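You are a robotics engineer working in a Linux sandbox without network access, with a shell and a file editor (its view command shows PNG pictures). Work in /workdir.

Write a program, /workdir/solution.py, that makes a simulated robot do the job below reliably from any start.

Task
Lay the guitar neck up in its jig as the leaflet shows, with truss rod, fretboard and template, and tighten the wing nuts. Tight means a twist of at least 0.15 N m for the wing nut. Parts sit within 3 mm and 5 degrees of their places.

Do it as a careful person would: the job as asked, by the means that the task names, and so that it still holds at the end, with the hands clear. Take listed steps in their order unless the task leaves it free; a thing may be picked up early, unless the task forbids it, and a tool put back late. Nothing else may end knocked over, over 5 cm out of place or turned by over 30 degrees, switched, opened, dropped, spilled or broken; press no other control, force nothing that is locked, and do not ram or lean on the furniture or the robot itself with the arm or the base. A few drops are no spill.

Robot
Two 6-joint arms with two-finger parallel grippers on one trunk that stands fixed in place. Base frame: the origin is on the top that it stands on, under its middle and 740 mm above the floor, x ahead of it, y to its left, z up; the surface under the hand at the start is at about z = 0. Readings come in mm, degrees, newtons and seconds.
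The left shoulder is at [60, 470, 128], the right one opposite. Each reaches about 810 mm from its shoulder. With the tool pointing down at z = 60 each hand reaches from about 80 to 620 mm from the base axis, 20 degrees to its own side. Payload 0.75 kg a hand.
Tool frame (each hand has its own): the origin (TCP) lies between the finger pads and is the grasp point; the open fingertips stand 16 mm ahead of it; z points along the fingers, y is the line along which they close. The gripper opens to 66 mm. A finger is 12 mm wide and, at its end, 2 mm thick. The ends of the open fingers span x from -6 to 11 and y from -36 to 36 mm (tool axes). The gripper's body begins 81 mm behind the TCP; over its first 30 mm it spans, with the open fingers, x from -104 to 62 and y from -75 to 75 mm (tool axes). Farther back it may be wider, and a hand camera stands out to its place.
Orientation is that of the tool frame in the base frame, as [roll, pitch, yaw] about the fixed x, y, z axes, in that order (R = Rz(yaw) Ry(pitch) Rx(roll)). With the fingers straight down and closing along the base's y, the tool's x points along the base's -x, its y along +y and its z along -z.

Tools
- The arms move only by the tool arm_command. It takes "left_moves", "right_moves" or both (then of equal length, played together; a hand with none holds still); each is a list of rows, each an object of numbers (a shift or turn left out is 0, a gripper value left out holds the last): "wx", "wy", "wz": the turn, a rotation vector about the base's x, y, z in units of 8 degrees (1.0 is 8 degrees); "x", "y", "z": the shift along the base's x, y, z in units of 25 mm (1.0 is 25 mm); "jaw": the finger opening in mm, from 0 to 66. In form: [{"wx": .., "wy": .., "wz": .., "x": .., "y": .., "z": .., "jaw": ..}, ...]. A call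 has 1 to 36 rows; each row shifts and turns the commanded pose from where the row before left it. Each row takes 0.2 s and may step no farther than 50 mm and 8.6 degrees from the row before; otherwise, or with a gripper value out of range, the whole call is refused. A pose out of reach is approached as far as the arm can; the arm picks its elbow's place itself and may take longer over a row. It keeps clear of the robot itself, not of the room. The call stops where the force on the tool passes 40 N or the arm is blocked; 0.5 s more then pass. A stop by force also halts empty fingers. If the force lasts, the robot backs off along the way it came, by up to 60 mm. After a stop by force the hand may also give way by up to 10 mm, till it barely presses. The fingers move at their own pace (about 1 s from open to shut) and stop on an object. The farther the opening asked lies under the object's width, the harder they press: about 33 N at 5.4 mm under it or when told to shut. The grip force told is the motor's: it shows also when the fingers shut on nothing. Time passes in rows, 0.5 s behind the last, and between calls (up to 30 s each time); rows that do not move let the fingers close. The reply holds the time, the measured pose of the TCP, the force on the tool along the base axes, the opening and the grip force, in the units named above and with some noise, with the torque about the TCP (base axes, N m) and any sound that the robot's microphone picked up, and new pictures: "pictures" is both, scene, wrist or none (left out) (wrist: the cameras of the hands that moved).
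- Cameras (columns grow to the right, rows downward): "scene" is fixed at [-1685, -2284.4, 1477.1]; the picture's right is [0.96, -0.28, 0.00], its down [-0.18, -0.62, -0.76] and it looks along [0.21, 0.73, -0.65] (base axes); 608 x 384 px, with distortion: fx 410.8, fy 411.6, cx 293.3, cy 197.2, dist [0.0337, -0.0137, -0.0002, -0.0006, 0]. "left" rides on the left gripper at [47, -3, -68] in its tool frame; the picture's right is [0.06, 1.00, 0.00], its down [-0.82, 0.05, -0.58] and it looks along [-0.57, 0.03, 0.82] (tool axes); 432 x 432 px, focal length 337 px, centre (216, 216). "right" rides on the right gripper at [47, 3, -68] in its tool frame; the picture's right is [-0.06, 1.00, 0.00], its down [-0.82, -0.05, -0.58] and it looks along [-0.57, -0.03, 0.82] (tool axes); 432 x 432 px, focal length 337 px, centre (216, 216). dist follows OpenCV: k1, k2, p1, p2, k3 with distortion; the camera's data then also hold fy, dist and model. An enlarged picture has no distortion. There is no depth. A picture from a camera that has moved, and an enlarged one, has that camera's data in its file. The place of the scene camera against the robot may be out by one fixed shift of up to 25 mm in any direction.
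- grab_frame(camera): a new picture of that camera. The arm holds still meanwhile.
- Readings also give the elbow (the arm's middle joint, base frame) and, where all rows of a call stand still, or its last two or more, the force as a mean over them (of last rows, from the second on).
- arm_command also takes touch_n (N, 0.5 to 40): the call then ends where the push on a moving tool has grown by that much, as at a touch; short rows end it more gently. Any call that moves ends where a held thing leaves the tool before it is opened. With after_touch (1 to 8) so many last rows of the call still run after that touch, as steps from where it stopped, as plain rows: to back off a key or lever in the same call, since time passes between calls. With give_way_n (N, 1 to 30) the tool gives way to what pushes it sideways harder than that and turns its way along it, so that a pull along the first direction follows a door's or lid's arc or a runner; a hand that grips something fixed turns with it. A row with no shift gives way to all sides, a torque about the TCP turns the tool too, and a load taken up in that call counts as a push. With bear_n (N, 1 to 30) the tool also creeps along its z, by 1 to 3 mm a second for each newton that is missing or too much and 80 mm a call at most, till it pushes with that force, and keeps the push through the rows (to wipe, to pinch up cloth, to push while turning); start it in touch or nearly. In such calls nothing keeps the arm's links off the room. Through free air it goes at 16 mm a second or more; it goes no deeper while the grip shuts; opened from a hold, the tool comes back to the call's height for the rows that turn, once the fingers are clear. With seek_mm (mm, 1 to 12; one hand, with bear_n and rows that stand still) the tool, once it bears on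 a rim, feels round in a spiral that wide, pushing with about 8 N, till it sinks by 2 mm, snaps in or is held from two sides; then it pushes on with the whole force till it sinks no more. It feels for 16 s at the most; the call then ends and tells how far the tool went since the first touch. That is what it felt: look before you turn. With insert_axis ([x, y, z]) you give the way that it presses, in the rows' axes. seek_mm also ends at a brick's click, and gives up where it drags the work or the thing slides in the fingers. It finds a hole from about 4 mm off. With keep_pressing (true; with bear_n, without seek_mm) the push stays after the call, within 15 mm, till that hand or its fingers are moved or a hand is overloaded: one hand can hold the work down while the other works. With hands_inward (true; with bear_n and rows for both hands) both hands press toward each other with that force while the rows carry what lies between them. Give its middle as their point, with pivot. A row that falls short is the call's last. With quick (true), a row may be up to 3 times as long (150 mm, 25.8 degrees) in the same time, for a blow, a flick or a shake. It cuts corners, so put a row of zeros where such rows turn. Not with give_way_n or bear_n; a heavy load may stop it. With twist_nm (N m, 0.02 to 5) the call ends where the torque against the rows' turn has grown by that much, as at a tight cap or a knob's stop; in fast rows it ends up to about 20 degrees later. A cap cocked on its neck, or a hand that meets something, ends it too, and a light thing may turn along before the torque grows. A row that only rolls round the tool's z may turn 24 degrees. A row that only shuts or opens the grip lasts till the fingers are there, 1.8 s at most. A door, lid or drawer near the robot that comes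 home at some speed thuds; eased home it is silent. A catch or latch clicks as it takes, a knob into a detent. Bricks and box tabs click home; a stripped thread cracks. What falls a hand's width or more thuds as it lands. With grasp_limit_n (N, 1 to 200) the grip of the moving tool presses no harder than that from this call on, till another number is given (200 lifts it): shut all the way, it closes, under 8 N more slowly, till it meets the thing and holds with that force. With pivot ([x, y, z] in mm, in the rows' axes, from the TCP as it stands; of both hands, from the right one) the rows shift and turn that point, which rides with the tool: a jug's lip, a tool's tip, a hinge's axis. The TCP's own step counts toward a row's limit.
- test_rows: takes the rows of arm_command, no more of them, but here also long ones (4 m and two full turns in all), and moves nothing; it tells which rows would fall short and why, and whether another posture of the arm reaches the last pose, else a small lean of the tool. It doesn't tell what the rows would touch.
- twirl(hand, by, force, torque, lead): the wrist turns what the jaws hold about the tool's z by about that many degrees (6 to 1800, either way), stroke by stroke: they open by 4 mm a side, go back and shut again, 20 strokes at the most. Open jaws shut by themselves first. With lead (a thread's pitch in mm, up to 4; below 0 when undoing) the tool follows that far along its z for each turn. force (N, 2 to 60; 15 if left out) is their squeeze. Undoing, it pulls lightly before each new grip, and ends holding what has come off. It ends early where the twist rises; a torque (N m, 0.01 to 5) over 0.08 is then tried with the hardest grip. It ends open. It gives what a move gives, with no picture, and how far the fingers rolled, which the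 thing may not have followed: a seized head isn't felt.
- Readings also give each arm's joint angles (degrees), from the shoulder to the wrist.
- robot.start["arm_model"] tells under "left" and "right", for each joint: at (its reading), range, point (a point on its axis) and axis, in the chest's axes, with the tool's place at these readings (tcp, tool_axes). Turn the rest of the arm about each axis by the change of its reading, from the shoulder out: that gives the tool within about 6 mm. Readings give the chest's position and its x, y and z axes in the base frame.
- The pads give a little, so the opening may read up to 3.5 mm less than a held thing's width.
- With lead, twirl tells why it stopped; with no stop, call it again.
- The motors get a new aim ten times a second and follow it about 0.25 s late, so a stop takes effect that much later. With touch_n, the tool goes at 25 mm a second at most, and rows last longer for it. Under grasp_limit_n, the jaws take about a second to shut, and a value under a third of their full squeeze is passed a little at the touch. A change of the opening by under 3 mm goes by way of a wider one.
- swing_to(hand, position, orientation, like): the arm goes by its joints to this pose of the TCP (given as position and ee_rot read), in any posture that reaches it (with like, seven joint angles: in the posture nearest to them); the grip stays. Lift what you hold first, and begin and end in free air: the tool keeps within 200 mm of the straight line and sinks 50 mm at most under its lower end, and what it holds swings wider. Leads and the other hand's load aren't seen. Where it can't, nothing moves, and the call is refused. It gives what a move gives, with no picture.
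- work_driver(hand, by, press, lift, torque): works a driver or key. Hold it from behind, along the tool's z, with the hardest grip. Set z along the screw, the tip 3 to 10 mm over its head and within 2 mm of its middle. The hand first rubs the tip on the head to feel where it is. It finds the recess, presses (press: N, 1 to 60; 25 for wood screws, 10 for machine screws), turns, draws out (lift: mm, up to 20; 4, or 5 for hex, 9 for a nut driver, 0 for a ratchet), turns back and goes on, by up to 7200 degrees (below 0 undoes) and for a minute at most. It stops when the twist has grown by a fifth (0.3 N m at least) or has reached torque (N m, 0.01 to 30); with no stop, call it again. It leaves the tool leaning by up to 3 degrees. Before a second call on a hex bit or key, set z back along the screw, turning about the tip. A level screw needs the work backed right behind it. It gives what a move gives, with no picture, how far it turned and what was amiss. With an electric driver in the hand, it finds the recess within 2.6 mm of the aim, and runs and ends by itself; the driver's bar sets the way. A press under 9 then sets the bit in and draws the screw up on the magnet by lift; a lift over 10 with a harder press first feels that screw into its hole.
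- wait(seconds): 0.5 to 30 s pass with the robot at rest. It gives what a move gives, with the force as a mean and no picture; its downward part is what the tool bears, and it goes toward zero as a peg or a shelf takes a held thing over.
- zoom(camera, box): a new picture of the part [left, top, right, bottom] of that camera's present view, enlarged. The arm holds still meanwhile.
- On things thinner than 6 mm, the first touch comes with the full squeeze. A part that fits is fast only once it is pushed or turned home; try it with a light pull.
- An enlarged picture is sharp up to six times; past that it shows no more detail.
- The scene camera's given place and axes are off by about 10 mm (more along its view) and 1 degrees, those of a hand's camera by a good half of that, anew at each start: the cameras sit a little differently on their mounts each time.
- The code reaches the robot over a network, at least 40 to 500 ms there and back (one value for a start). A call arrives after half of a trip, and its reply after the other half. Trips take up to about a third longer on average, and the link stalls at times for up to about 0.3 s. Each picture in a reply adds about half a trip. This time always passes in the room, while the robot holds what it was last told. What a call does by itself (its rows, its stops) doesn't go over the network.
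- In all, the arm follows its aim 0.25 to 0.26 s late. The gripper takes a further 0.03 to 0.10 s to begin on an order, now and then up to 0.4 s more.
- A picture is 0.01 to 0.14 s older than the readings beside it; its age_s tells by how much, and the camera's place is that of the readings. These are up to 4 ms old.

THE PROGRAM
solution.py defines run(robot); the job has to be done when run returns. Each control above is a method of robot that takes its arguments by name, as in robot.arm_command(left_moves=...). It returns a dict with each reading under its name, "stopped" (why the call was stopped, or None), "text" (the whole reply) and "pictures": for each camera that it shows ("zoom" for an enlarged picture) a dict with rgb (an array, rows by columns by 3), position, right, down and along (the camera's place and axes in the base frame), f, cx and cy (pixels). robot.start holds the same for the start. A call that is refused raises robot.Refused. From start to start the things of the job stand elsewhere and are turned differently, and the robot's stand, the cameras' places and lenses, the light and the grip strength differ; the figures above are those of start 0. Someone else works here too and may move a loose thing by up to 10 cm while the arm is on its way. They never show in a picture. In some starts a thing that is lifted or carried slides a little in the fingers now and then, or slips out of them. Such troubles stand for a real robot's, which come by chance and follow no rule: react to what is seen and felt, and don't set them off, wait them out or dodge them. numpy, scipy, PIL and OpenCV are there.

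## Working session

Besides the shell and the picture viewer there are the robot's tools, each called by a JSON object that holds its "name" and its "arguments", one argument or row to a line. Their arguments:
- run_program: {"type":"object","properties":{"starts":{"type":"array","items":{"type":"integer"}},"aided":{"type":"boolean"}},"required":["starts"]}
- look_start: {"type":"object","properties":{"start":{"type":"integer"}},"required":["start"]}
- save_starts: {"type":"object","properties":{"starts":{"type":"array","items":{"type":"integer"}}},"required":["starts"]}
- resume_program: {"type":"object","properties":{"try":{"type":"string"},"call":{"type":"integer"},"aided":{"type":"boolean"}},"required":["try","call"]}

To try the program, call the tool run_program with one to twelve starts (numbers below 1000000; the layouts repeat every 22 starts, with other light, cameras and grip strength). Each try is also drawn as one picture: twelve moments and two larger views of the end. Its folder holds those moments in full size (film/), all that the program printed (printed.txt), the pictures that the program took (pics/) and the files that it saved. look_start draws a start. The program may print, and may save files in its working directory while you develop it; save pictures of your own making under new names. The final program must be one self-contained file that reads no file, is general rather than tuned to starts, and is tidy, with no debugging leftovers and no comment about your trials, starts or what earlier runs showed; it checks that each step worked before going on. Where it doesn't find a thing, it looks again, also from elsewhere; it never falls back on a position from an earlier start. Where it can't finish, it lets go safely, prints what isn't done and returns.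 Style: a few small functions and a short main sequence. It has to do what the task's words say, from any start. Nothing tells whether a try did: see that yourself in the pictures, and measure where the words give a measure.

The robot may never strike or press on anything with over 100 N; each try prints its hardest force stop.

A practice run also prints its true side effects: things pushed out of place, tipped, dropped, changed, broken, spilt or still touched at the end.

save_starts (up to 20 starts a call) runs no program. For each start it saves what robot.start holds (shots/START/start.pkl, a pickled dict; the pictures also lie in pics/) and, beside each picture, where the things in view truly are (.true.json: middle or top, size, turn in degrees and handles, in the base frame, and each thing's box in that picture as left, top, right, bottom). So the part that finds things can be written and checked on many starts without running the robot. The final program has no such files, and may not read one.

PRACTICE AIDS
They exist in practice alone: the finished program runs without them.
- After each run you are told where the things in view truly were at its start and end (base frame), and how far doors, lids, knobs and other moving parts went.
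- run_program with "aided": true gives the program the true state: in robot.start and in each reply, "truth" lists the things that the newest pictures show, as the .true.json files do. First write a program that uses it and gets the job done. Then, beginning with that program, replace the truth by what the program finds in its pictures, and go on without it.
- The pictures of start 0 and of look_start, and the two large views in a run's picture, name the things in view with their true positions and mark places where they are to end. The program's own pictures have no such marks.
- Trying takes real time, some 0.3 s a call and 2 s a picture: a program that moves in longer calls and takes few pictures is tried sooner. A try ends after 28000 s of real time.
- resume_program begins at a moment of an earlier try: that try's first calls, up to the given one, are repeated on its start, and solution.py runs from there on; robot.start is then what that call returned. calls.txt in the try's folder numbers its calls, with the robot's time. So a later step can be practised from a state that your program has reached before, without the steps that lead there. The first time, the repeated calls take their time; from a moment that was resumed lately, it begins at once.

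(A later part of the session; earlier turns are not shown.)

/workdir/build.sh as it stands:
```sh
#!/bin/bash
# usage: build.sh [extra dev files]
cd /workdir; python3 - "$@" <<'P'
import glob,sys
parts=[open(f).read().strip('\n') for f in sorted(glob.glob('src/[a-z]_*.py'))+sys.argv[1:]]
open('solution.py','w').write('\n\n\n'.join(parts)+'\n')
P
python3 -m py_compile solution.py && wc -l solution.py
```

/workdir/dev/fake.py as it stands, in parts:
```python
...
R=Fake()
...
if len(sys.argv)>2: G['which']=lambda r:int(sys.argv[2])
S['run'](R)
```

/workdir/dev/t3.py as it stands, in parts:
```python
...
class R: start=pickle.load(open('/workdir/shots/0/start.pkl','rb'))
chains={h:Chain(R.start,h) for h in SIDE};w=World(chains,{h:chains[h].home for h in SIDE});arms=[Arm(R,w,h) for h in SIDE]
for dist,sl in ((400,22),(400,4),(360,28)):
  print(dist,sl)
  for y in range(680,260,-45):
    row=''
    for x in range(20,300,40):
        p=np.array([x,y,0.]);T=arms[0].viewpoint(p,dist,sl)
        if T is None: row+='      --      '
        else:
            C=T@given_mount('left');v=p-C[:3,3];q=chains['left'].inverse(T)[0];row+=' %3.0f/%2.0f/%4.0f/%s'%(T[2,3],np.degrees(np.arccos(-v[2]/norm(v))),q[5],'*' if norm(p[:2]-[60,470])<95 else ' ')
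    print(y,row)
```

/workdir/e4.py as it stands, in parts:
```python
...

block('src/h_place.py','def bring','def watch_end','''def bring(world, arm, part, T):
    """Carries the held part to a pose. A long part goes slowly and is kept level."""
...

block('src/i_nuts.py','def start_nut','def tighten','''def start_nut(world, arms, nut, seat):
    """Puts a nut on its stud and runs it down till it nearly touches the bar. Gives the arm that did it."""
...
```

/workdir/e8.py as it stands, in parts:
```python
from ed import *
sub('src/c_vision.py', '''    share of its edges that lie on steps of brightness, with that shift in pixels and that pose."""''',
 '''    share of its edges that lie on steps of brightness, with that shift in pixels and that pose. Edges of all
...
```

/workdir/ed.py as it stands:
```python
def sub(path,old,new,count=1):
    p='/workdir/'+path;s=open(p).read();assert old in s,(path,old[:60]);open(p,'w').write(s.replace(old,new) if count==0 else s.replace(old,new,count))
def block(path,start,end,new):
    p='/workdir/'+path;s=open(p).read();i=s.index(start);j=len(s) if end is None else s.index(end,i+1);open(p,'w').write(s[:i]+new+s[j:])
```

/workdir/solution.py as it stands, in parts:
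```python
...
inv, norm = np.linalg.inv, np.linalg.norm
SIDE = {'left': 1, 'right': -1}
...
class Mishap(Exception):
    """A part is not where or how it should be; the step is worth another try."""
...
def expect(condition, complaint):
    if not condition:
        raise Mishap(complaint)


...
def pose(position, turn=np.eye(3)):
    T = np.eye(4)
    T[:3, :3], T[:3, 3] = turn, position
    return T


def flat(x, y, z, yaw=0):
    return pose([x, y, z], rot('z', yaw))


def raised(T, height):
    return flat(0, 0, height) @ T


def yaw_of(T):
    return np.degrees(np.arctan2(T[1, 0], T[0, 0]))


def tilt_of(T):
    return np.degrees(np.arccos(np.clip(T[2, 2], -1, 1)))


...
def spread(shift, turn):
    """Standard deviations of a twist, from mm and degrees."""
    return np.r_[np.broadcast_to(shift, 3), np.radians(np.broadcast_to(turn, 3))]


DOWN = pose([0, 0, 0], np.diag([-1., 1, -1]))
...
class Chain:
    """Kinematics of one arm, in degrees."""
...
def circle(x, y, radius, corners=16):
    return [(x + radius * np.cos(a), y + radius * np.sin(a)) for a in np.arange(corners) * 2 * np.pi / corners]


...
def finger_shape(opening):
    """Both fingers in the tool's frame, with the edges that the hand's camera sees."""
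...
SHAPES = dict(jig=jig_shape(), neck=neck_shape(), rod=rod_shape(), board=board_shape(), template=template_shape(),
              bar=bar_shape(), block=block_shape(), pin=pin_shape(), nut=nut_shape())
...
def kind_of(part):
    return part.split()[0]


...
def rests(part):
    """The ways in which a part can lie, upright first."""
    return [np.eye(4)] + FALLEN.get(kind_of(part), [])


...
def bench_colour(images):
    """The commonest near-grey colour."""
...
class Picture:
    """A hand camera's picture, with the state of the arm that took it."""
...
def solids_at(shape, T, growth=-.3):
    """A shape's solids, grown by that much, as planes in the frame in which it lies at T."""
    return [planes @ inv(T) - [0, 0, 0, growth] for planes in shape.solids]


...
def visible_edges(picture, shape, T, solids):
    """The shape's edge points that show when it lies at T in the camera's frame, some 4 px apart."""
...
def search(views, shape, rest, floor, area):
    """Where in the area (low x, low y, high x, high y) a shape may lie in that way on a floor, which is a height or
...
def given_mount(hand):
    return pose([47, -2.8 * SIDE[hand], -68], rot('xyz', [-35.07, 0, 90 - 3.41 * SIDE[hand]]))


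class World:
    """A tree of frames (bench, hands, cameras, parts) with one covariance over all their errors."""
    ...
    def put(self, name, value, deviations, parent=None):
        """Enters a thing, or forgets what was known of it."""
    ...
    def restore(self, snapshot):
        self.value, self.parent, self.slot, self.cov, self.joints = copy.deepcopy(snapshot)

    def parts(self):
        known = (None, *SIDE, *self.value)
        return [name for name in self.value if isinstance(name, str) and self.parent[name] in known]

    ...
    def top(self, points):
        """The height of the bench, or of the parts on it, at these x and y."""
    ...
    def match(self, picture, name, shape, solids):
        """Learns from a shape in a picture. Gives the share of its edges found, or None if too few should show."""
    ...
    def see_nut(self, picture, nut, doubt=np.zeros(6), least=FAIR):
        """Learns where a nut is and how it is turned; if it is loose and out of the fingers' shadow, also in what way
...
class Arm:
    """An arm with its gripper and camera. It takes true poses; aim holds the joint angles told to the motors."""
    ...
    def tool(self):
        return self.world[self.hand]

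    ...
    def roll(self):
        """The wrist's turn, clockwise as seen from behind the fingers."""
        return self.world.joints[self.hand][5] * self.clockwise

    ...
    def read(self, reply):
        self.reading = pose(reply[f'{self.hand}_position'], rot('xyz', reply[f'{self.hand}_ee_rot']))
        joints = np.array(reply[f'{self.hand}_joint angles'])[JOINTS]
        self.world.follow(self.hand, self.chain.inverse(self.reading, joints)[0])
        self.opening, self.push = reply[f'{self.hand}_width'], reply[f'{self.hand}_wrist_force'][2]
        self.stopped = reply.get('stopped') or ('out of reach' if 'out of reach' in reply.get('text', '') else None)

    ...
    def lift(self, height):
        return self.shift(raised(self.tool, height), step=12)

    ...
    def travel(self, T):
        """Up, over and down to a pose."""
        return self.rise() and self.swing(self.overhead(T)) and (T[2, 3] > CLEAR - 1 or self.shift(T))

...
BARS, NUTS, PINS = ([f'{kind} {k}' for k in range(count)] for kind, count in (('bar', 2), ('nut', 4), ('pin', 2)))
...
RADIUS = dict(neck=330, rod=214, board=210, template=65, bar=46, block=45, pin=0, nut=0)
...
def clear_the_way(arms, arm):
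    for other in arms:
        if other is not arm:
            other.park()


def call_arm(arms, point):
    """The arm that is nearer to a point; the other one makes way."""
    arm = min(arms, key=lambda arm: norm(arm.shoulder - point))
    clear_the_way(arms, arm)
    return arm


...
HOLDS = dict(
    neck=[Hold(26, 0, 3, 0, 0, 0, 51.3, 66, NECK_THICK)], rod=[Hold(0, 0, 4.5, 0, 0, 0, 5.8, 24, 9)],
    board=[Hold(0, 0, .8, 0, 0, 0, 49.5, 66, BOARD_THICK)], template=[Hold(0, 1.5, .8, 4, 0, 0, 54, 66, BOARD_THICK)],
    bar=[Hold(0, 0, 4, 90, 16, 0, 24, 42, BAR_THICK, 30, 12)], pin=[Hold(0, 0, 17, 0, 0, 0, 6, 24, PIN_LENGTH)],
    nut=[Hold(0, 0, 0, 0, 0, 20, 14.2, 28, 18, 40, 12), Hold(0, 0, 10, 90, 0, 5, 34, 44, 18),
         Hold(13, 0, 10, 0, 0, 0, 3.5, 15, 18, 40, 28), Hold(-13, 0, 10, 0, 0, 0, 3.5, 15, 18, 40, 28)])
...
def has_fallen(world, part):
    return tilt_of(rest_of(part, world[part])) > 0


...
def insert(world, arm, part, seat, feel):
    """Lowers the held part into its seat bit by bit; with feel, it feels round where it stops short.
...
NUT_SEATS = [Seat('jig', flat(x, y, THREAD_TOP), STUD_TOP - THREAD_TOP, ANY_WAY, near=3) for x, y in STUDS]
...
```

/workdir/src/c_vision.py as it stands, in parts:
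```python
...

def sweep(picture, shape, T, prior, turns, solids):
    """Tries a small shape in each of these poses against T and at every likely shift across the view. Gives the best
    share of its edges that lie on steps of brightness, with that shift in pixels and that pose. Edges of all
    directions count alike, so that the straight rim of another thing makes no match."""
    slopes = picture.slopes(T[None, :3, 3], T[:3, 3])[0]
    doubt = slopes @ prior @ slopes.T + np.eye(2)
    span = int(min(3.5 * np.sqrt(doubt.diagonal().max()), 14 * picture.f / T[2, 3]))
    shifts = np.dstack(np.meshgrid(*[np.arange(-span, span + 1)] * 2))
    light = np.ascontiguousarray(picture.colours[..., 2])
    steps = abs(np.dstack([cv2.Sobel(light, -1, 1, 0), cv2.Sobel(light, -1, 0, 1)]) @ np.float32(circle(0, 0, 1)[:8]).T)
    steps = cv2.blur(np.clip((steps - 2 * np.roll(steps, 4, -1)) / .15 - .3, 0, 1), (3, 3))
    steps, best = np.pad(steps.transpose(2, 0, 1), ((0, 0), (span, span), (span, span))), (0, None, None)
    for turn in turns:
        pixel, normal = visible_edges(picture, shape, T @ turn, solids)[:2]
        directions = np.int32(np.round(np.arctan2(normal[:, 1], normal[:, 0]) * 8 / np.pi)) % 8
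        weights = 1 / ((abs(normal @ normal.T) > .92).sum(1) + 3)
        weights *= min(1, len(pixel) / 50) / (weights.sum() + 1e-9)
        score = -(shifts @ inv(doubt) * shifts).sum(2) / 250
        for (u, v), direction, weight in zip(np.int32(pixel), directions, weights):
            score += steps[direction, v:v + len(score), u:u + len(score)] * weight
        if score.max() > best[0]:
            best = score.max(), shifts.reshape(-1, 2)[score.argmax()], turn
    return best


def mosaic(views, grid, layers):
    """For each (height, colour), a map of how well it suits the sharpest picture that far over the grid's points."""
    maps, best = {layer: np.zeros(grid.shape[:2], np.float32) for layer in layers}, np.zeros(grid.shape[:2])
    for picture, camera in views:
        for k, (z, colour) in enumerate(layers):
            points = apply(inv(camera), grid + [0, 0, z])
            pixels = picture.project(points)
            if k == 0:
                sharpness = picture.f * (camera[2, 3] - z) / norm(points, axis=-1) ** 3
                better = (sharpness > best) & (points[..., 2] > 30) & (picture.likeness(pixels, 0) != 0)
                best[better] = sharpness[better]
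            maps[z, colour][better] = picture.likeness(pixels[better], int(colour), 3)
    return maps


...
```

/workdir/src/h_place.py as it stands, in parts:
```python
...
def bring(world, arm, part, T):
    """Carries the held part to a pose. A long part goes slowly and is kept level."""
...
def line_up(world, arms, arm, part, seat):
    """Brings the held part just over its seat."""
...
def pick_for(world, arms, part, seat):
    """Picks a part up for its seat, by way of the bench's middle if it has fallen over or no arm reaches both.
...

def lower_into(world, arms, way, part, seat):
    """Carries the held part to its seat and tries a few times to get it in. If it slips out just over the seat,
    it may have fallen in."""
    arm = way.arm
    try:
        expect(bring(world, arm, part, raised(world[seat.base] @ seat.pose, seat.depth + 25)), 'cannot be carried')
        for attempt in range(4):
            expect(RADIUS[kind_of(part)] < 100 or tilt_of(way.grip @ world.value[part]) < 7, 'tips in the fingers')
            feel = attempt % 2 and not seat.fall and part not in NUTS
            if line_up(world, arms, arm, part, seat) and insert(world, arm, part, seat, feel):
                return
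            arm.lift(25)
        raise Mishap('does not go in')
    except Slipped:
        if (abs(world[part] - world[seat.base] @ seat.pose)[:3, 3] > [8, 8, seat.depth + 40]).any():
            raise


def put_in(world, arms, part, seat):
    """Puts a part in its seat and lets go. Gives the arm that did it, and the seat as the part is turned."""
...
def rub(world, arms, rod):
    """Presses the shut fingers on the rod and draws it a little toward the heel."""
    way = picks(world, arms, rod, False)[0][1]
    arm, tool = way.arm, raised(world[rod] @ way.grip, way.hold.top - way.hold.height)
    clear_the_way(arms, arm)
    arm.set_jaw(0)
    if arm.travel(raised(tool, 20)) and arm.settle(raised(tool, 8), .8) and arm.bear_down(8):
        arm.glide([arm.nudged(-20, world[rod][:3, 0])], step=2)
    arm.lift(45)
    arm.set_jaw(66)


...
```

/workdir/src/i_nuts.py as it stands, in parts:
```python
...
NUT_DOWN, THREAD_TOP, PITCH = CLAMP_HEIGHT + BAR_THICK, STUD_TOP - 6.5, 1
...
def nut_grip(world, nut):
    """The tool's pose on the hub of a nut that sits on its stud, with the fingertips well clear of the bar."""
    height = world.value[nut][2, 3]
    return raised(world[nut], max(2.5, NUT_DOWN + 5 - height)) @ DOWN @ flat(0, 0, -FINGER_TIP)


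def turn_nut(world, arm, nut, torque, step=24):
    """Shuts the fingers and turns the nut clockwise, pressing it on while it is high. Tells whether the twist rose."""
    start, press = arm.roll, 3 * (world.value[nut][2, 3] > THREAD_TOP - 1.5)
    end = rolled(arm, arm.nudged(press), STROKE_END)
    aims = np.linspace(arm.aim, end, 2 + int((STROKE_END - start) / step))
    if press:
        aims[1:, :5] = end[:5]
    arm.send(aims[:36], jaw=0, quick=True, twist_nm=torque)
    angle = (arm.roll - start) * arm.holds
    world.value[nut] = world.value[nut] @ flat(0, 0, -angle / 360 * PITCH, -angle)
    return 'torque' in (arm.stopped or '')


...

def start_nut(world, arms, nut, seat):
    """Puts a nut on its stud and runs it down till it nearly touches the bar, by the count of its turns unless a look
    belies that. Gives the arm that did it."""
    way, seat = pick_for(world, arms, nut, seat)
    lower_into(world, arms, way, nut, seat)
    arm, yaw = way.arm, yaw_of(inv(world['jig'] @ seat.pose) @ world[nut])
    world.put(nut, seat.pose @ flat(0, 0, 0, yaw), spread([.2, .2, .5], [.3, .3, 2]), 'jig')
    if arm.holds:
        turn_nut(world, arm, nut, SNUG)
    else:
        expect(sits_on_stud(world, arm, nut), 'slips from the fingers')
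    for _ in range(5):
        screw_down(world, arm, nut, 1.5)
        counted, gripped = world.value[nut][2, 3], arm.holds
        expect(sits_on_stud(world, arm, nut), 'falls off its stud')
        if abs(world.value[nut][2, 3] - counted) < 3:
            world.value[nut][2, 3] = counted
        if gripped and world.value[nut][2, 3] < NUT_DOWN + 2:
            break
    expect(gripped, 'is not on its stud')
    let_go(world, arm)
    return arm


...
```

```bash
cd /workdir; export OMP_NUM_THREADS=1; cat > dev/yawset.py <<'E'
import sys, json, pickle, glob, re, os, random
sys.path.insert(0, '/workdir')
import solution as S
from solution import *
from PIL import Image
cv2.setNumThreads(1); random.seed(1)
cases = []
class Got(Exception): pass
def grab(picture, shape, T, prior, turns, solids): raise Got(T, prior, solids)
S.sweep = grab
for run in sorted(glob.glob('runs/03[45]_start*')):
    lines = open(f'{run}/printed.txt').read().split('\n'); start = pickle.load(open(f'{run}/start.pkl', 'rb'))[0]
    chains = {h: Chain(start, h) for h in SIDE}
    for l, nx in zip(lines, lines[1:]):
        m = re.match(r'\[(\d+) \d+s\]    nut (True|False) (\S+) \(([-\d.]+),([-\d.]+),([-\d.]+) yaw ([-\d.]+) tilt ([\d.]+)\)', l)
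        t = re.search(r'TRUE (nut \d) \[([-\d.]+), ([-\d.]+), ([-\d.]+)\] yaw ([-\d.]+) tilt (\d+)', nx)
        if not m or not t or m[3] in SIDE or int(t[6]) > 10 or random.random() > (.45 if m[3] == 'jig' else .25) or not os.path.exists(f'{run}/looks/{int(m[1]):04d}.pkl'): continue
        snap, (data, opening, bench), hand, joints = pickle.load(open(f'{run}/looks/{int(m[1]):04d}.pkl', 'rb'))
        w = World(chains, {h: chains[h].home for h in SIDE}); w.restore(snap); nut = t[1]
        if nut not in w.parts() or norm(w[nut][:2, 3] - [float(t[2]), float(t[3])]) > 9 or tilt_of(w[nut]) > 10: continue
        pic = Picture(data, hand, joints, opening, bench); d = norm((w[nut] - w[hand])[:3, 3])
        kind = 'stud' if m[3] == 'jig' else 'shaded' if d < 35 else 'bench'
        try: w.see_nut(pic, nut, spread([.1, .1, 2], 0) if kind == 'stud' else spread([1.5, 1.5, .1], 0))
        except Got as g: cases.append(dict(tag=f'{run[5:]}:{m[1]}', kind=kind, yaw=(float(t[5]) - yaw_of(w[nut]) + 90) % 180 - 90, raw=(data, opening, bench), T=g.args[0], prior=g.args[1], solids=g.args[2]))
run = 'runs/039_start117/pics/'
def load(n):
    d = json.load(open(run + n + '.json')); d['rgb'] = np.array(Image.open(run + n + '.png').convert('RGB')); return d
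bench = bench_colour([load(f.split('/')[-1][:-4])['rgb'] for f in sorted(glob.glob(run + '0*_left.png'))[1:6]])
for n, (u, v) in (('430_zoom', (218, 188)), ('435_zoom', (216, 188)), ('452_zoom', (214, 191))):
    d = load(n); C = pose(d['position'], np.transpose([d['right'], d['down'], d['along']]))
    ray = C[:3, :3] @ np.array([(432 - u - d['cx']) / d['f'], (432 - v - d['cy']) / d['f'], 1]); top = C[:3, 3] + ray * (76.5 - C[2, 3]) / ray[2]
    cases.append(dict(tag=n, kind='117', yaw=90, raw=(d, 54, bench), T=inv(C) @ flat(top[0], top[1], 66.5, 175), prior=np.diag(spread(3.2, 0) ** 2), solids=solids_at(finger_shape(54), inv(given_mount('left')), .8)))
for c in pickle.load(open('dev/nutset.pkl', 'rb')):
    if not c['true']: cases.append(dict(c, kind='neg', yaw=0))
pickle.dump(cases, open('dev/yawset.pkl', 'wb'))
from collections import Counter
print(Counter(c['kind'] for c in cases))
E
cat > dev/yaweval.py <<'E'
import sys, pickle
sys.path.insert(0, '/workdir')
from solution import *
from multiprocessing import Pool
cv2.setNumThreads(1); np.set_printoptions(precision=2, suppress=True, linewidth=200)
YAWS = np.arange(-88, 90, 4)
def one(c):
    pic = Picture(c['raw'][0], 'left', None, *c['raw'][1:]); T = c['T']
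    slopes = pic.slopes(T[None, :3, 3], T[:3, 3])[0]; doubt = slopes @ c['prior'] @ slopes.T + np.eye(2)
    span = int(min(3.5 * np.sqrt(doubt.diagonal().max()), 14 * pic.f / T[2, 3])); shifts = np.dstack(np.meshgrid(*[np.arange(-span, span + 1)] * 2))
    col = np.ascontiguousarray(pic.colours[..., :3]); D = np.stack([cv2.Sobel(col, -1, 1, 0), cv2.Sobel(col, -1, 0, 1)], -1) @ np.float32(circle(0, 0, 1)[:8]).T
    maps = {}
    for name, k, th in (('L', 0, .15), ('C1', 1, .15), ('C2', 2, .15), ('C2h', 2, .25)):
        s = norm(D * np.float32([k, k, 1])[:, None], axis=2)
        s = cv2.blur(np.clip((s - 2 * np.roll(s, 4, -1)) / th - .3, 0, 1), (3, 3)); maps[name] = np.pad(s.transpose(2, 0, 1), ((0, 0), (span, span), (span, span)))
    base = np.float32(-(shifts @ inv(doubt) * shifts).sum(2) / 250); L = len(base); res = {}
    for yaw in YAWS:
        pixel, normal = visible_edges(pic, SHAPES['nut'], T @ flat(0, 0, 0, yaw), c['solids'])[:2]; n = len(pixel)
        if not n: pixel, normal, n = np.zeros((1, 2)), np.ones((1, 2)), 1
        dirs = np.int32(np.round(np.arctan2(normal[:, 1], normal[:, 0]) * 8 / np.pi)) % 8
        w = 1 / ((abs(normal @ normal.T) > .92).sum(1) + 3); W = np.float32([np.ones(n) / max(n, 50), w / w.sum() * min(1, n / 50)])
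        for name, m in maps.items():
            sc = W @ np.array([m[k, b:b + L, a:a + L].ravel() for (a, b), k in zip(np.int32(pixel), dirs)]) + base.ravel()
            for tag, s in (('u', sc[0]), ('d', sc[1]), ('m', sc.min(0))): res.setdefault(name + tag, []).append(s.max())
    return dict(tag=c['tag'], kind=c['kind'], yaw=c['yaw'], res={k: np.array(v) for k, v in res.items()})
if __name__ == '__main__':
    with Pool(2) as p: R = p.map(one, pickle.load(open('dev/yawset.pkl', 'rb')), 4)
    pickle.dump(R, open('dev/yawres.pkl', 'wb'))
    for name in R[0]['res']:
        print('==', name, 'neg', np.sort([r['res'][name].max() for r in R if r['kind'] == 'neg'])[-4:])
        for kind in ('117', 'stud', 'bench', 'shaded'):
            P = [(r['res'][name], abs((YAWS - r['yaw'] + 90) % 180 - 90)) for r in R if r['kind'] == kind]
            print(f'   {kind:6} low', np.sort([s[d < 12].max() for s, d in P])[:3], 'med %.2f' % np.median([s[d < 12].max() for s, d in P]), 'margin', np.sort([s[d < 12].max() - s[d > 30].max() for s, d in P])[:6])
E
time python3 dev/yawset.py; time timeout 450 python3 dev/yaweval.py
```

```text
Counter({'stud': 193, 'neg': 74, 'bench': 66, 'shaded': 26, '117': 3})
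== Lu neg [0.47 0.48 0.5  0.51]
   117    low [0.47 0.47 0.52] med 0.47 margin [0.04 0.05 0.08]
   stud   low [0.4  0.4  0.41] med 0.55 margin [-0.    0.04  0.06  0.07  0.08  0.08]
   bench  low [0.47 0.47 0.52] med 0.66 margin [0.08 0.12 0.12 0.15 0.16 0.16]
   shaded low [0.44 0.47 0.48] med 0.56 margin [0.04 0.11 0.11 0.12 0.13 0.14]
== Ld neg [0.28 0.28 0.29 0.3 ]
   117    low [0.46 0.47 0.5 ] med 0.47 margin [-0.12 -0.08 -0.07]
   stud   low [0.37 0.38 0.38] med 0.53 margin [-0.02 -0.02 -0.01 -0.01 -0.01 -0.01]
   bench  low [0.51 0.52 0.52] med 0.69 margin [-0.04 -0.01 -0.01  0.02  0.05  0.05]
   shaded low [0.44 0.45 0.46] med 0.56 margin [0.03 0.06 0.07 0.08 0.09 0.09]
== Lm neg [0.28 0.28 0.29 0.3 ]
   117    low [0.46 0.46 0.5 ] med 0.46 margin [0.02 0.04 0.06]
   stud   low [0.37 0.38 0.38] med 0.52 margin [-0.    0.03  0.06  0.06  0.07  0.07]
   bench  low [0.47 0.47 0.52] med 0.66 margin [0.08 0.12 0.12 0.15 0.16 0.16]
   shaded low [0.44 0.44 0.45] med 0.55 margin [0.04 0.09 0.11 0.11 0.12 0.12]
== C1u neg [0.44 0.44 0.44 0.45]
   117    low [0.5  0.54 0.57] med 0.54 margin [0.09 0.11 0.15]
   stud   low [0.42 0.44 0.44] med 0.61 margin [0.11 0.12 0.14 0.14 0.14 0.14]
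   bench  low [0.45 0.47 0.52] med 0.66 margin [0.07 0.12 0.14 0.15 0.17 0.17]
   shaded low [0.42 0.46 0.48] med 0.56 margin [0.06 0.12 0.12 0.12 0.14 0.15]
== C1d neg [0.26 0.26 0.27 0.27]
   117    low [0.49 0.51 0.55] med 0.51 margin [-0.05 -0.04 -0.03]
   stud   low [0.39 0.4  0.41] med 0.57 margin [-0.01  0.01  0.04  0.04  0.05  0.05]
   bench  low [0.5  0.51 0.52] med 0.69 margin [-0.04 -0.01 -0.    0.01  0.05  0.05]
   shaded low [0.42 0.43 0.45] med 0.55 margin [0.03 0.07 0.08 0.08 0.08 0.09]
== C1m neg [0.26 0.26 0.27 0.27]
   117    low [0.49 0.51 0.55] med 0.51 margin [0.07 0.08 0.13]
   stud   low [0.39 0.4  0.41] med 0.57 margin [0.11 0.11 0.11 0.12 0.12 0.12]
   bench  low [0.45 0.47 0.51] med 0.66 margin [0.07 0.12 0.14 0.15 0.17 0.17]
   shaded low [0.41 0.43 0.45] med 0.54 margin [0.06 0.1  0.1  0.12 0.12 0.13]
== C2u neg [0.4 0.4 0.4 0.4]
   117    low [0.51 0.54 0.58] med 0.54 margin [0.1  0.13 0.17]
   stud   low [0.43 0.43 0.44] med 0.64 margin [0.13 0.13 0.14 0.14 0.14 0.15]
   bench  low [0.43 0.47 0.52] med 0.67 margin [0.06 0.12 0.16 0.18 0.18 0.18]
   shaded low [0.41 0.48 0.48] med 0.56 margin [0.09 0.12 0.12 0.14 0.15 0.17]
== C2d neg [0.25 0.25 0.28 0.28]
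   117    low [0.48 0.5  0.55] med 0.50 margin [-0.04 -0.02 -0.  ]
   stud   low [0.39 0.4  0.4 ] med 0.60 margin [-0.    0.03  0.06  0.06  0.06  0.06]
   bench  low [0.5  0.51 0.52] med 0.69 margin [-0.05 -0.01  0.01  0.01  0.05  0.06]
   shaded low [0.4  0.42 0.43] med 0.56 margin [0.02 0.07 0.08 0.08 0.08 0.11]
== C2m neg [0.25 0.25 0.28 0.28]
   117    low [0.48 0.5  0.55] med 0.50 margin [0.07 0.09 0.14]
   stud   low [0.39 0.4  0.4 ] med 0.60 margin [0.1  0.1  0.11 0.12 0.13 0.13]
   bench  low [0.43 0.47 0.51] med 0.66 margin [0.06 0.12 0.16 0.18 0.18 0.18]
   shaded low [0.4  0.42 0.43] med 0.54 margin [0.09 0.1  0.11 0.12 0.14 0.15]
== C2hu neg [0.33 0.34 0.34 0.35]
   117    low [0.46 0.5  0.55] med 0.50 margin [0.09 0.13 0.17]
   stud   low [0.37 0.38 0.39] med 0.59 margin [0.09 0.11 0.11 0.12 0.12 0.13]
   bench  low [0.39 0.41 0.46] med 0.62 margin [0.04 0.08 0.13 0.14 0.14 0.15]
   shaded low [0.33 0.42 0.42] med 0.51 margin [0.08 0.11 0.11 0.13 0.13 0.14]
== C2hd neg [0.22 0.22 0.23 0.24]
   117    low [0.44 0.46 0.52] med 0.46 margin [-0.05 -0.03 -0.  ]
   stud   low [0.34 0.34 0.35] med 0.56 margin [-0.01  0.01  0.04  0.04  0.05  0.06]
   bench  low [0.45 0.47 0.48] med 0.66 margin [-0.08 -0.03 -0.01  0.01  0.03  0.04]
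   shaded low [0.33 0.37 0.39] med 0.51 margin [0.   0.05 0.07 0.08 0.08 0.08]
== C2hm neg [0.22 0.22 0.23 0.24]
   117    low [0.44 0.46 0.52] med 0.46 margin [0.07 0.1  0.13]
   stud   low [0.34 0.34 0.35] med 0.55 margin [0.07 0.08 0.09 0.1  0.1  0.1 ]
   bench  low [0.39 0.41 0.46] med 0.62 margin [0.04 0.08 0.13 0.14 0.14 0.15]
   shaded low [0.32 0.37 0.39] med 0.50 margin [0.08 0.1  0.1  0.11 0.12 0.13]
real	0m27.594s
user	0m26.523s
sys	0m0.913s

real	0m48.967s
user	1m28.472s
sys	0m7.724s
```

```bash
cd /workdir; export OMP_NUM_THREADS=1; cp -r src src_bak_039; cp solution.py /tmp/sol_039.py; cat > e9.py <<'E'
from ed import *
block('src/c_vision.py', 'def sweep(', 'def mosaic(', '''def sweep(picture, shape, T, prior, turns, solids):
    """Tries a small shape in each of these poses against T and at every likely shift across the view. Gives the best
    share of its edges that lie on steps of colour, with that shift in pixels and that pose. The share also has to
    hold with all directions counted alike, so that the straight rim of another thing makes no match."""
    slopes = picture.slopes(T[None, :3, 3], T[:3, 3])[0]
    doubt = slopes @ prior @ slopes.T + np.eye(2)
    span = int(min(3.5 * np.sqrt(doubt.diagonal().max()), 14 * picture.f / T[2, 3]))
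    shifts = np.dstack(np.meshgrid(*[np.arange(-span, span + 1)] * 2))
    colours = picture.colours[..., :3] * np.float32([2, 2, 1])
    steps = np.stack([cv2.Sobel(colours, -1, 1, 0), cv2.Sobel(colours, -1, 0, 1)], -1)
    steps = norm(steps @ np.float32(circle(0, 0, 1)[:8]).T, axis=2)
    steps = cv2.blur(np.clip((steps - 2 * np.roll(steps, 4, -1)) / .15 - .3, 0, 1), (3, 3))
    steps, best = np.pad(steps.transpose(2, 0, 1), ((0, 0), (span, span), (span, span))), (0, None, None)
    for turn in turns:
        pixel, normal = visible_edges(picture, shape, T @ turn, solids)[:2]
        if len(pixel) < 12:
            continue
        directions = np.int32(np.round(np.arctan2(normal[:, 1], normal[:, 0]) * 8 / np.pi)) % 8
        hits = [steps[k, v:v + len(shifts), u:u + len(shifts)] for (u, v), k in zip(np.int32(pixel), directions)]
        rarity = 1 / ((abs(normal @ normal.T) > .92).sum(1) + 3)
        weights = np.float32([np.ones(len(pixel)), rarity / rarity.mean()]) / max(len(pixel), 50)
        score = np.tensordot(weights, hits, 1).min(0) - (shifts @ inv(doubt) * shifts).sum(2) / 250
        if score.max() > best[0]:
            best = score.max(), shifts.reshape(-1, 2)[score.argmax()], turn
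    return best


''')
sub('src/i_nuts.py', '''    """Shuts the fingers and turns the nut clockwise, pressing it on while it is high. Tells whether the twist rose."""''',
'''    """Shuts the fingers and turns the nut clockwise, pressing it on while it is high. Tells whether the twist rose.
    Fingers that stay wide apart have the tips of the wings instead of the hub, which tells how those stand."""''')
sub('src/i_nuts.py', '''    angle = (arm.roll - start) * arm.holds
    world.value[nut] = world.value[nut] @ flat(0, 0, -angle / 360 * PITCH, -angle)
''', '''    across = arm.opening > 28
    arm.hold = HOLDS['nut'][int(across)]
    if arm.holds:
        angle = arm.roll - start
        world.value[nut] = world.value[nut] @ flat(0, 0, -angle / 360 * PITCH, 90 * across - angle)
''')
block('src/i_nuts.py', 'def start_nut(', '    if arm.holds:\n        turn_nut', '''def come_to_nut(world, arms, arm, nut):
    clear_the_way(arms, arm)
    arm.hold = HOLDS['nut'][0]
    arm.travel(min((raised(nut_grip(world, nut), 30) @ flat(0, 0, 0, spin) for spin in (0, 180)), key=arm.strain))


def start_nut(world, arms, nut, seat):
    """Puts a nut on its stud, unless it has been found there, and runs it down till it nearly touches the bar, by the
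    count of its turns unless a look belies that. Gives the arm that did it."""
    place = world['jig'] @ seat.pose
    if is_on := norm((world[nut] - place)[:2, 3]) < 5 and not has_fallen(world, nut):
        arm = call_arm(arms, place[:3, 3])
    else:
        way, turned = pick_for(world, arms, nut, seat)
        lower_into(world, arms, way, nut, turned)
        arm = way.arm
    world.put(nut, seat.pose @ flat(0, 0, 0, yaw_of(inv(place) @ world[nut])), spread([.2, .2, .5], [.3, .3, 2]), 'jig')
    if is_on:
        come_to_nut(world, arms, arm, nut)
''')
sub('src/i_nuts.py', '''    clear_the_way(arms, arm)
    arm.hold, tight = HOLDS['nut'][0], False
    arm.travel(min((raised(nut_grip(world, nut), 30) @ flat(0, 0, 0, spin) for spin in (0, 180)), key=arm.strain))
    for _ in range(5):
        if sits''', '''    come_to_nut(world, arms, arm, nut)
    tight = False
    for _ in range(5):
        if sits''')
block('src/h_place.py', 'def lower_into(', '    except Slipped:', '''def lower_into(world, arms, way, part, seat):
    """Carries the held part to its seat and tries a few times to get it in. If it slips out just over the seat,
    it may have fallen in. The neck is too heavy to be lifted again once it tips in the fingers."""
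    def tips():
        return RADIUS[kind_of(part)] > 100 and tilt_of(way.grip @ world.value[part]) > 7

    arm = way.arm
    try:
        expect(bring(world, arm, part, raised(world[seat.base] @ seat.pose, seat.depth + 25)), 'cannot be carried')
        for attempt in range(4):
            expect(part == 'neck' or not tips(), 'tips in the fingers')
            feel = attempt % 2 and not seat.fall and part not in NUTS
            if line_up(world, arms, arm, part, seat) and insert(world, arm, part, seat, feel):
                return
            if part == 'neck' and tips():
                return
            arm.lift(25)
        raise Mishap('does not go in')
''')
E
python3 e9.py && ./build.sh && sed -n 1,125p src/i_nuts.py | tail -62
cat > dev/nutcmp.py <<'E'
import sys,pickle,runpy,numpy as np
sys.path.insert(0,'/workdir')
from solution import *
from multiprocessing import Pool
cv2.setNumThreads(1); np.set_printoptions(precision=2,suppress=True,linewidth=200)
old=runpy.run_path('/tmp/sol_038.py')['sweep']
def one(c):
    pic=Picture(c['raw'][0],'left',None,*c['raw'][1:]); out={}
    for name,f in (('old',old),('new',sweep)):
        res=[]
        for way in rests('nut') if c['kind'] not in ('held','stud') and (name=='new') else [np.eye(4)]:
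            yaws=range(-24,25,3) if c['kind']=='held' else range(-180,180,4) if tilt_of(way) else range(-88,90,4)
            s,sh,_=f(pic,SHAPES['nut'],c['T'],c['prior'],[inv(c['rest'])@flat(0,0,0,y)@way for y in yaws],c['solids'])
            res.append((s,np.zeros(2) if sh is None else sh*c['T'][2,3]/pic.f))
        out[name]=res
    return dict(out,**{k:c[k] for k in ('tag','kind','true','tilt')})
if __name__=='__main__':
    with Pool(2) as p: R=p.map(one,pickle.load(open('dev/nutset.pkl','rb')),4)
    up=lambda r:r['new'][0][0]; fal=lambda r:max(x[0] for x in r['new'][1:]); neg=[r for r in R if not r['true']]
    print('neg up',np.sort([up(r) for r in neg])[-5:],'fallen',np.sort([fal(r) for r in neg])[-6:])
    for kind in ('visit','over','near','shaded','stud','held'):
        P=[r for r in R if r['true'] and r['kind']==kind and r['tilt']<60]
        print(f'{kind:6} low',np.sort([up(r) for r in P])[:4],'old low',np.sort([r['old'][0][0] for r in P])[:3],'moved',np.sort([norm(r['new'][0][1]-r['old'][0][1]) for r in P])[-4:],*(['fallen-up',np.sort([fal(r)-up(r) for r in P])[-2:]] if kind not in ('stud','held') else []))
    print('fallen',[(round(up(r),2),round(fal(r),2)) for r in R if r['tilt']>60])
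E
time timeout 500 python3 dev/nutcmp.py
```

```text
2015 solution.py

def screw_down(world, arm, nut, gap):
    """Turns a nut stroke by stroke till it should be gap over the bar. Tells whether the twist rose before that."""
    for _ in range(30):
        if world.value[nut][2, 3] <= NUT_DOWN + gap:
            break
        wind_back(world, arm, nut)
        if turn_nut(world, arm, nut, SNUG):
            return True
        if not arm.holds:
            break
    return False


def come_to_nut(world, arms, arm, nut):
    clear_the_way(arms, arm)
    arm.hold = HOLDS['nut'][0]
    arm.travel(min((raised(nut_grip(world, nut), 30) @ flat(0, 0, 0, spin) for spin in (0, 180)), key=arm.strain))


def start_nut(world, arms, nut, seat):
    """Puts a nut on its stud, unless it has been found there, and runs it down till it nearly touches the bar, by the
    count of its turns unless a look belies that. Gives the arm that did it."""
    place = world['jig'] @ seat.pose
    if is_on := norm((world[nut] - place)[:2, 3]) < 5 and not has_fallen(world, nut):
        arm = call_arm(arms, place[:3, 3])
    else:
        way, turned = pick_for(world, arms, nut, seat)
        lower_into(world, arms, way, nut, turned)
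        arm = way.arm
    world.put(nut, seat.pose @ flat(0, 0, 0, yaw_of(inv(place) @ world[nut])), spread([.2, .2, .5], [.3, .3, 2]), 'jig')
    if is_on:
        come_to_nut(world, arms, arm, nut)
    if arm.holds:
        turn_nut(world, arm, nut, SNUG)
    else:
        expect(sits_on_stud(world, arm, nut), 'slips from the fingers')
    for _ in range(5):
        screw_down(world, arm, nut, 1.5)
        counted, gripped = world.value[nut][2, 3], arm.holds
        expect(sits_on_stud(world, arm, nut), 'falls off its stud')
        if abs(world.value[nut][2, 3] - counted) < 3:
            world.value[nut][2, 3] = counted
        if gripped and world.value[nut][2, 3] < NUT_DOWN + 2:
            break
    expect(gripped, 'is not on its stud')
    let_go(world, arm)
    return arm


def tighten(world, arms, arm, nut):
    """Tightens a nut. Tells whether it lies on the bar and a slow turn from a fresh grip has met the twist."""
    come_to_nut(world, arms, arm, nut)
    tight = False
    for _ in range(5):
        if sits_on_stud(world, arm, nut) and screw_down(world, arm, nut, -3) and sits_on_stud(world, arm, nut):
            wind_back(world, arm, nut)
            resists = turn_nut(world, arm, nut, TIGHT, step=2) and arm.holds
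            if tight := resists and sits_on_stud(world, arm, nut) and world.value[nut][2, 3] < NUT_DOWN + 3:
                break
    let_go(world, arm)
    return tight
neg up [0.25 0.25 0.25 0.28 0.28] fallen [0.33 0.33 0.33 0.33 0.36 0.36]
visit  low [0.58 0.58 0.6  0.62] old low [0.56 0.57 0.6 ] moved [0.28 0.28 0.28 0.28] fallen-up [-0.35 -0.34]
over   low [0.56 0.61 0.62 0.63] old low [0.58 0.59 0.61] moved [0.32 0.32 0.32 0.46] fallen-up [-0.34 -0.28]
near   low [0.43 0.49 0.51 0.52] old low [0.47 0.49 0.51] moved [0.32 0.32 0.32 0.32] fallen-up [-0.23 -0.22]
shaded low [0.37 0.4  0.46 0.46] old low [0.37 0.41 0.46] moved [0.27 0.29 0.29 0.36] fallen-up [-0.1  -0.09]
stud   low [0.4  0.44 0.45 0.48] old low [0.4  0.42 0.42] moved [0.51 0.52 0.52 0.93]
held   low [0.56 0.58 0.59 0.59] old low [0.45 0.47 0.48] moved [0.3  0.3  0.3  0.38]
fallen [(np.float64(0.29), np.float64(0.36)), (np.float64(0.26), np.float64(0.53)), (np.float64(0.27), np.float64(0.51)), (np.float64(0.3), np.float64(0.63)), (np.float64(0.27), np.float64(0.57))]
real	1m10.687s
user	2m14.367s
sys	0m4.629s
```

```bash
cd /workdir; export OMP_NUM_THREADS=1; (timeout 550 python3 dev/fake.py 0 2>&1 | tail -5) & (timeout 550 python3 dev/fake.py 1 2>&1 | tail -5); wait; awk 'length>120' solution.py | wc -l; cat > /tmp/t_on.py <<'E'
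import re
s=open('/workdir/dev/fake.py').read().replace("S['run'](R)","""
chains={h:Chain(R.start,h) for h in SIDE};w=World(chains,{h:chains[h].home for h in SIDE});arms=[Arm(R,w,h) for h in SIDE]
for a in arms: a.bench=np.zeros(3,np.float32)
w.put('jig',flat(368,165,0,-90),spread(1,1));P=w['jig']@NUT_SEATS[0].pose;w.put('nut 0',flat(P[0,3]+2,P[1,3],62,40),spread(1,1))
R.width=34;old=G['turn_nut']
def tn(w,a,n,*x,**k):
    r=old(w,a,n,*x,**k);print('turn',a.hold.width,a.holds,round(w.value[n][2,3],1),round(yaw_of(inv(a.tool@DOWN)@w[n])),round(a.roll));R.width=14;return r
G['turn_nut']=tn
print(start_nut(w,arms,'nut 0',NUT_SEATS[0]).hand)
""")
exec(s)
E
python3 /tmp/t_on.py 0
```

```text
0
turn 34 True 67.4 90 155
turn 14.2 True 66.7 180 155
turn 14.2 True 66.2 0 155
turn 14.2 True 65.7 -180 155
turn 14.2 True 65.2 0 155
turn 14.2 True 64.7 -180 155
turn 14.2 True 64.2 0 155
turn 14.2 True 63.7 -180 155
turn 14.2 True 63.2 0 155
turn 14.2 True 62.7 -180 155
left
```

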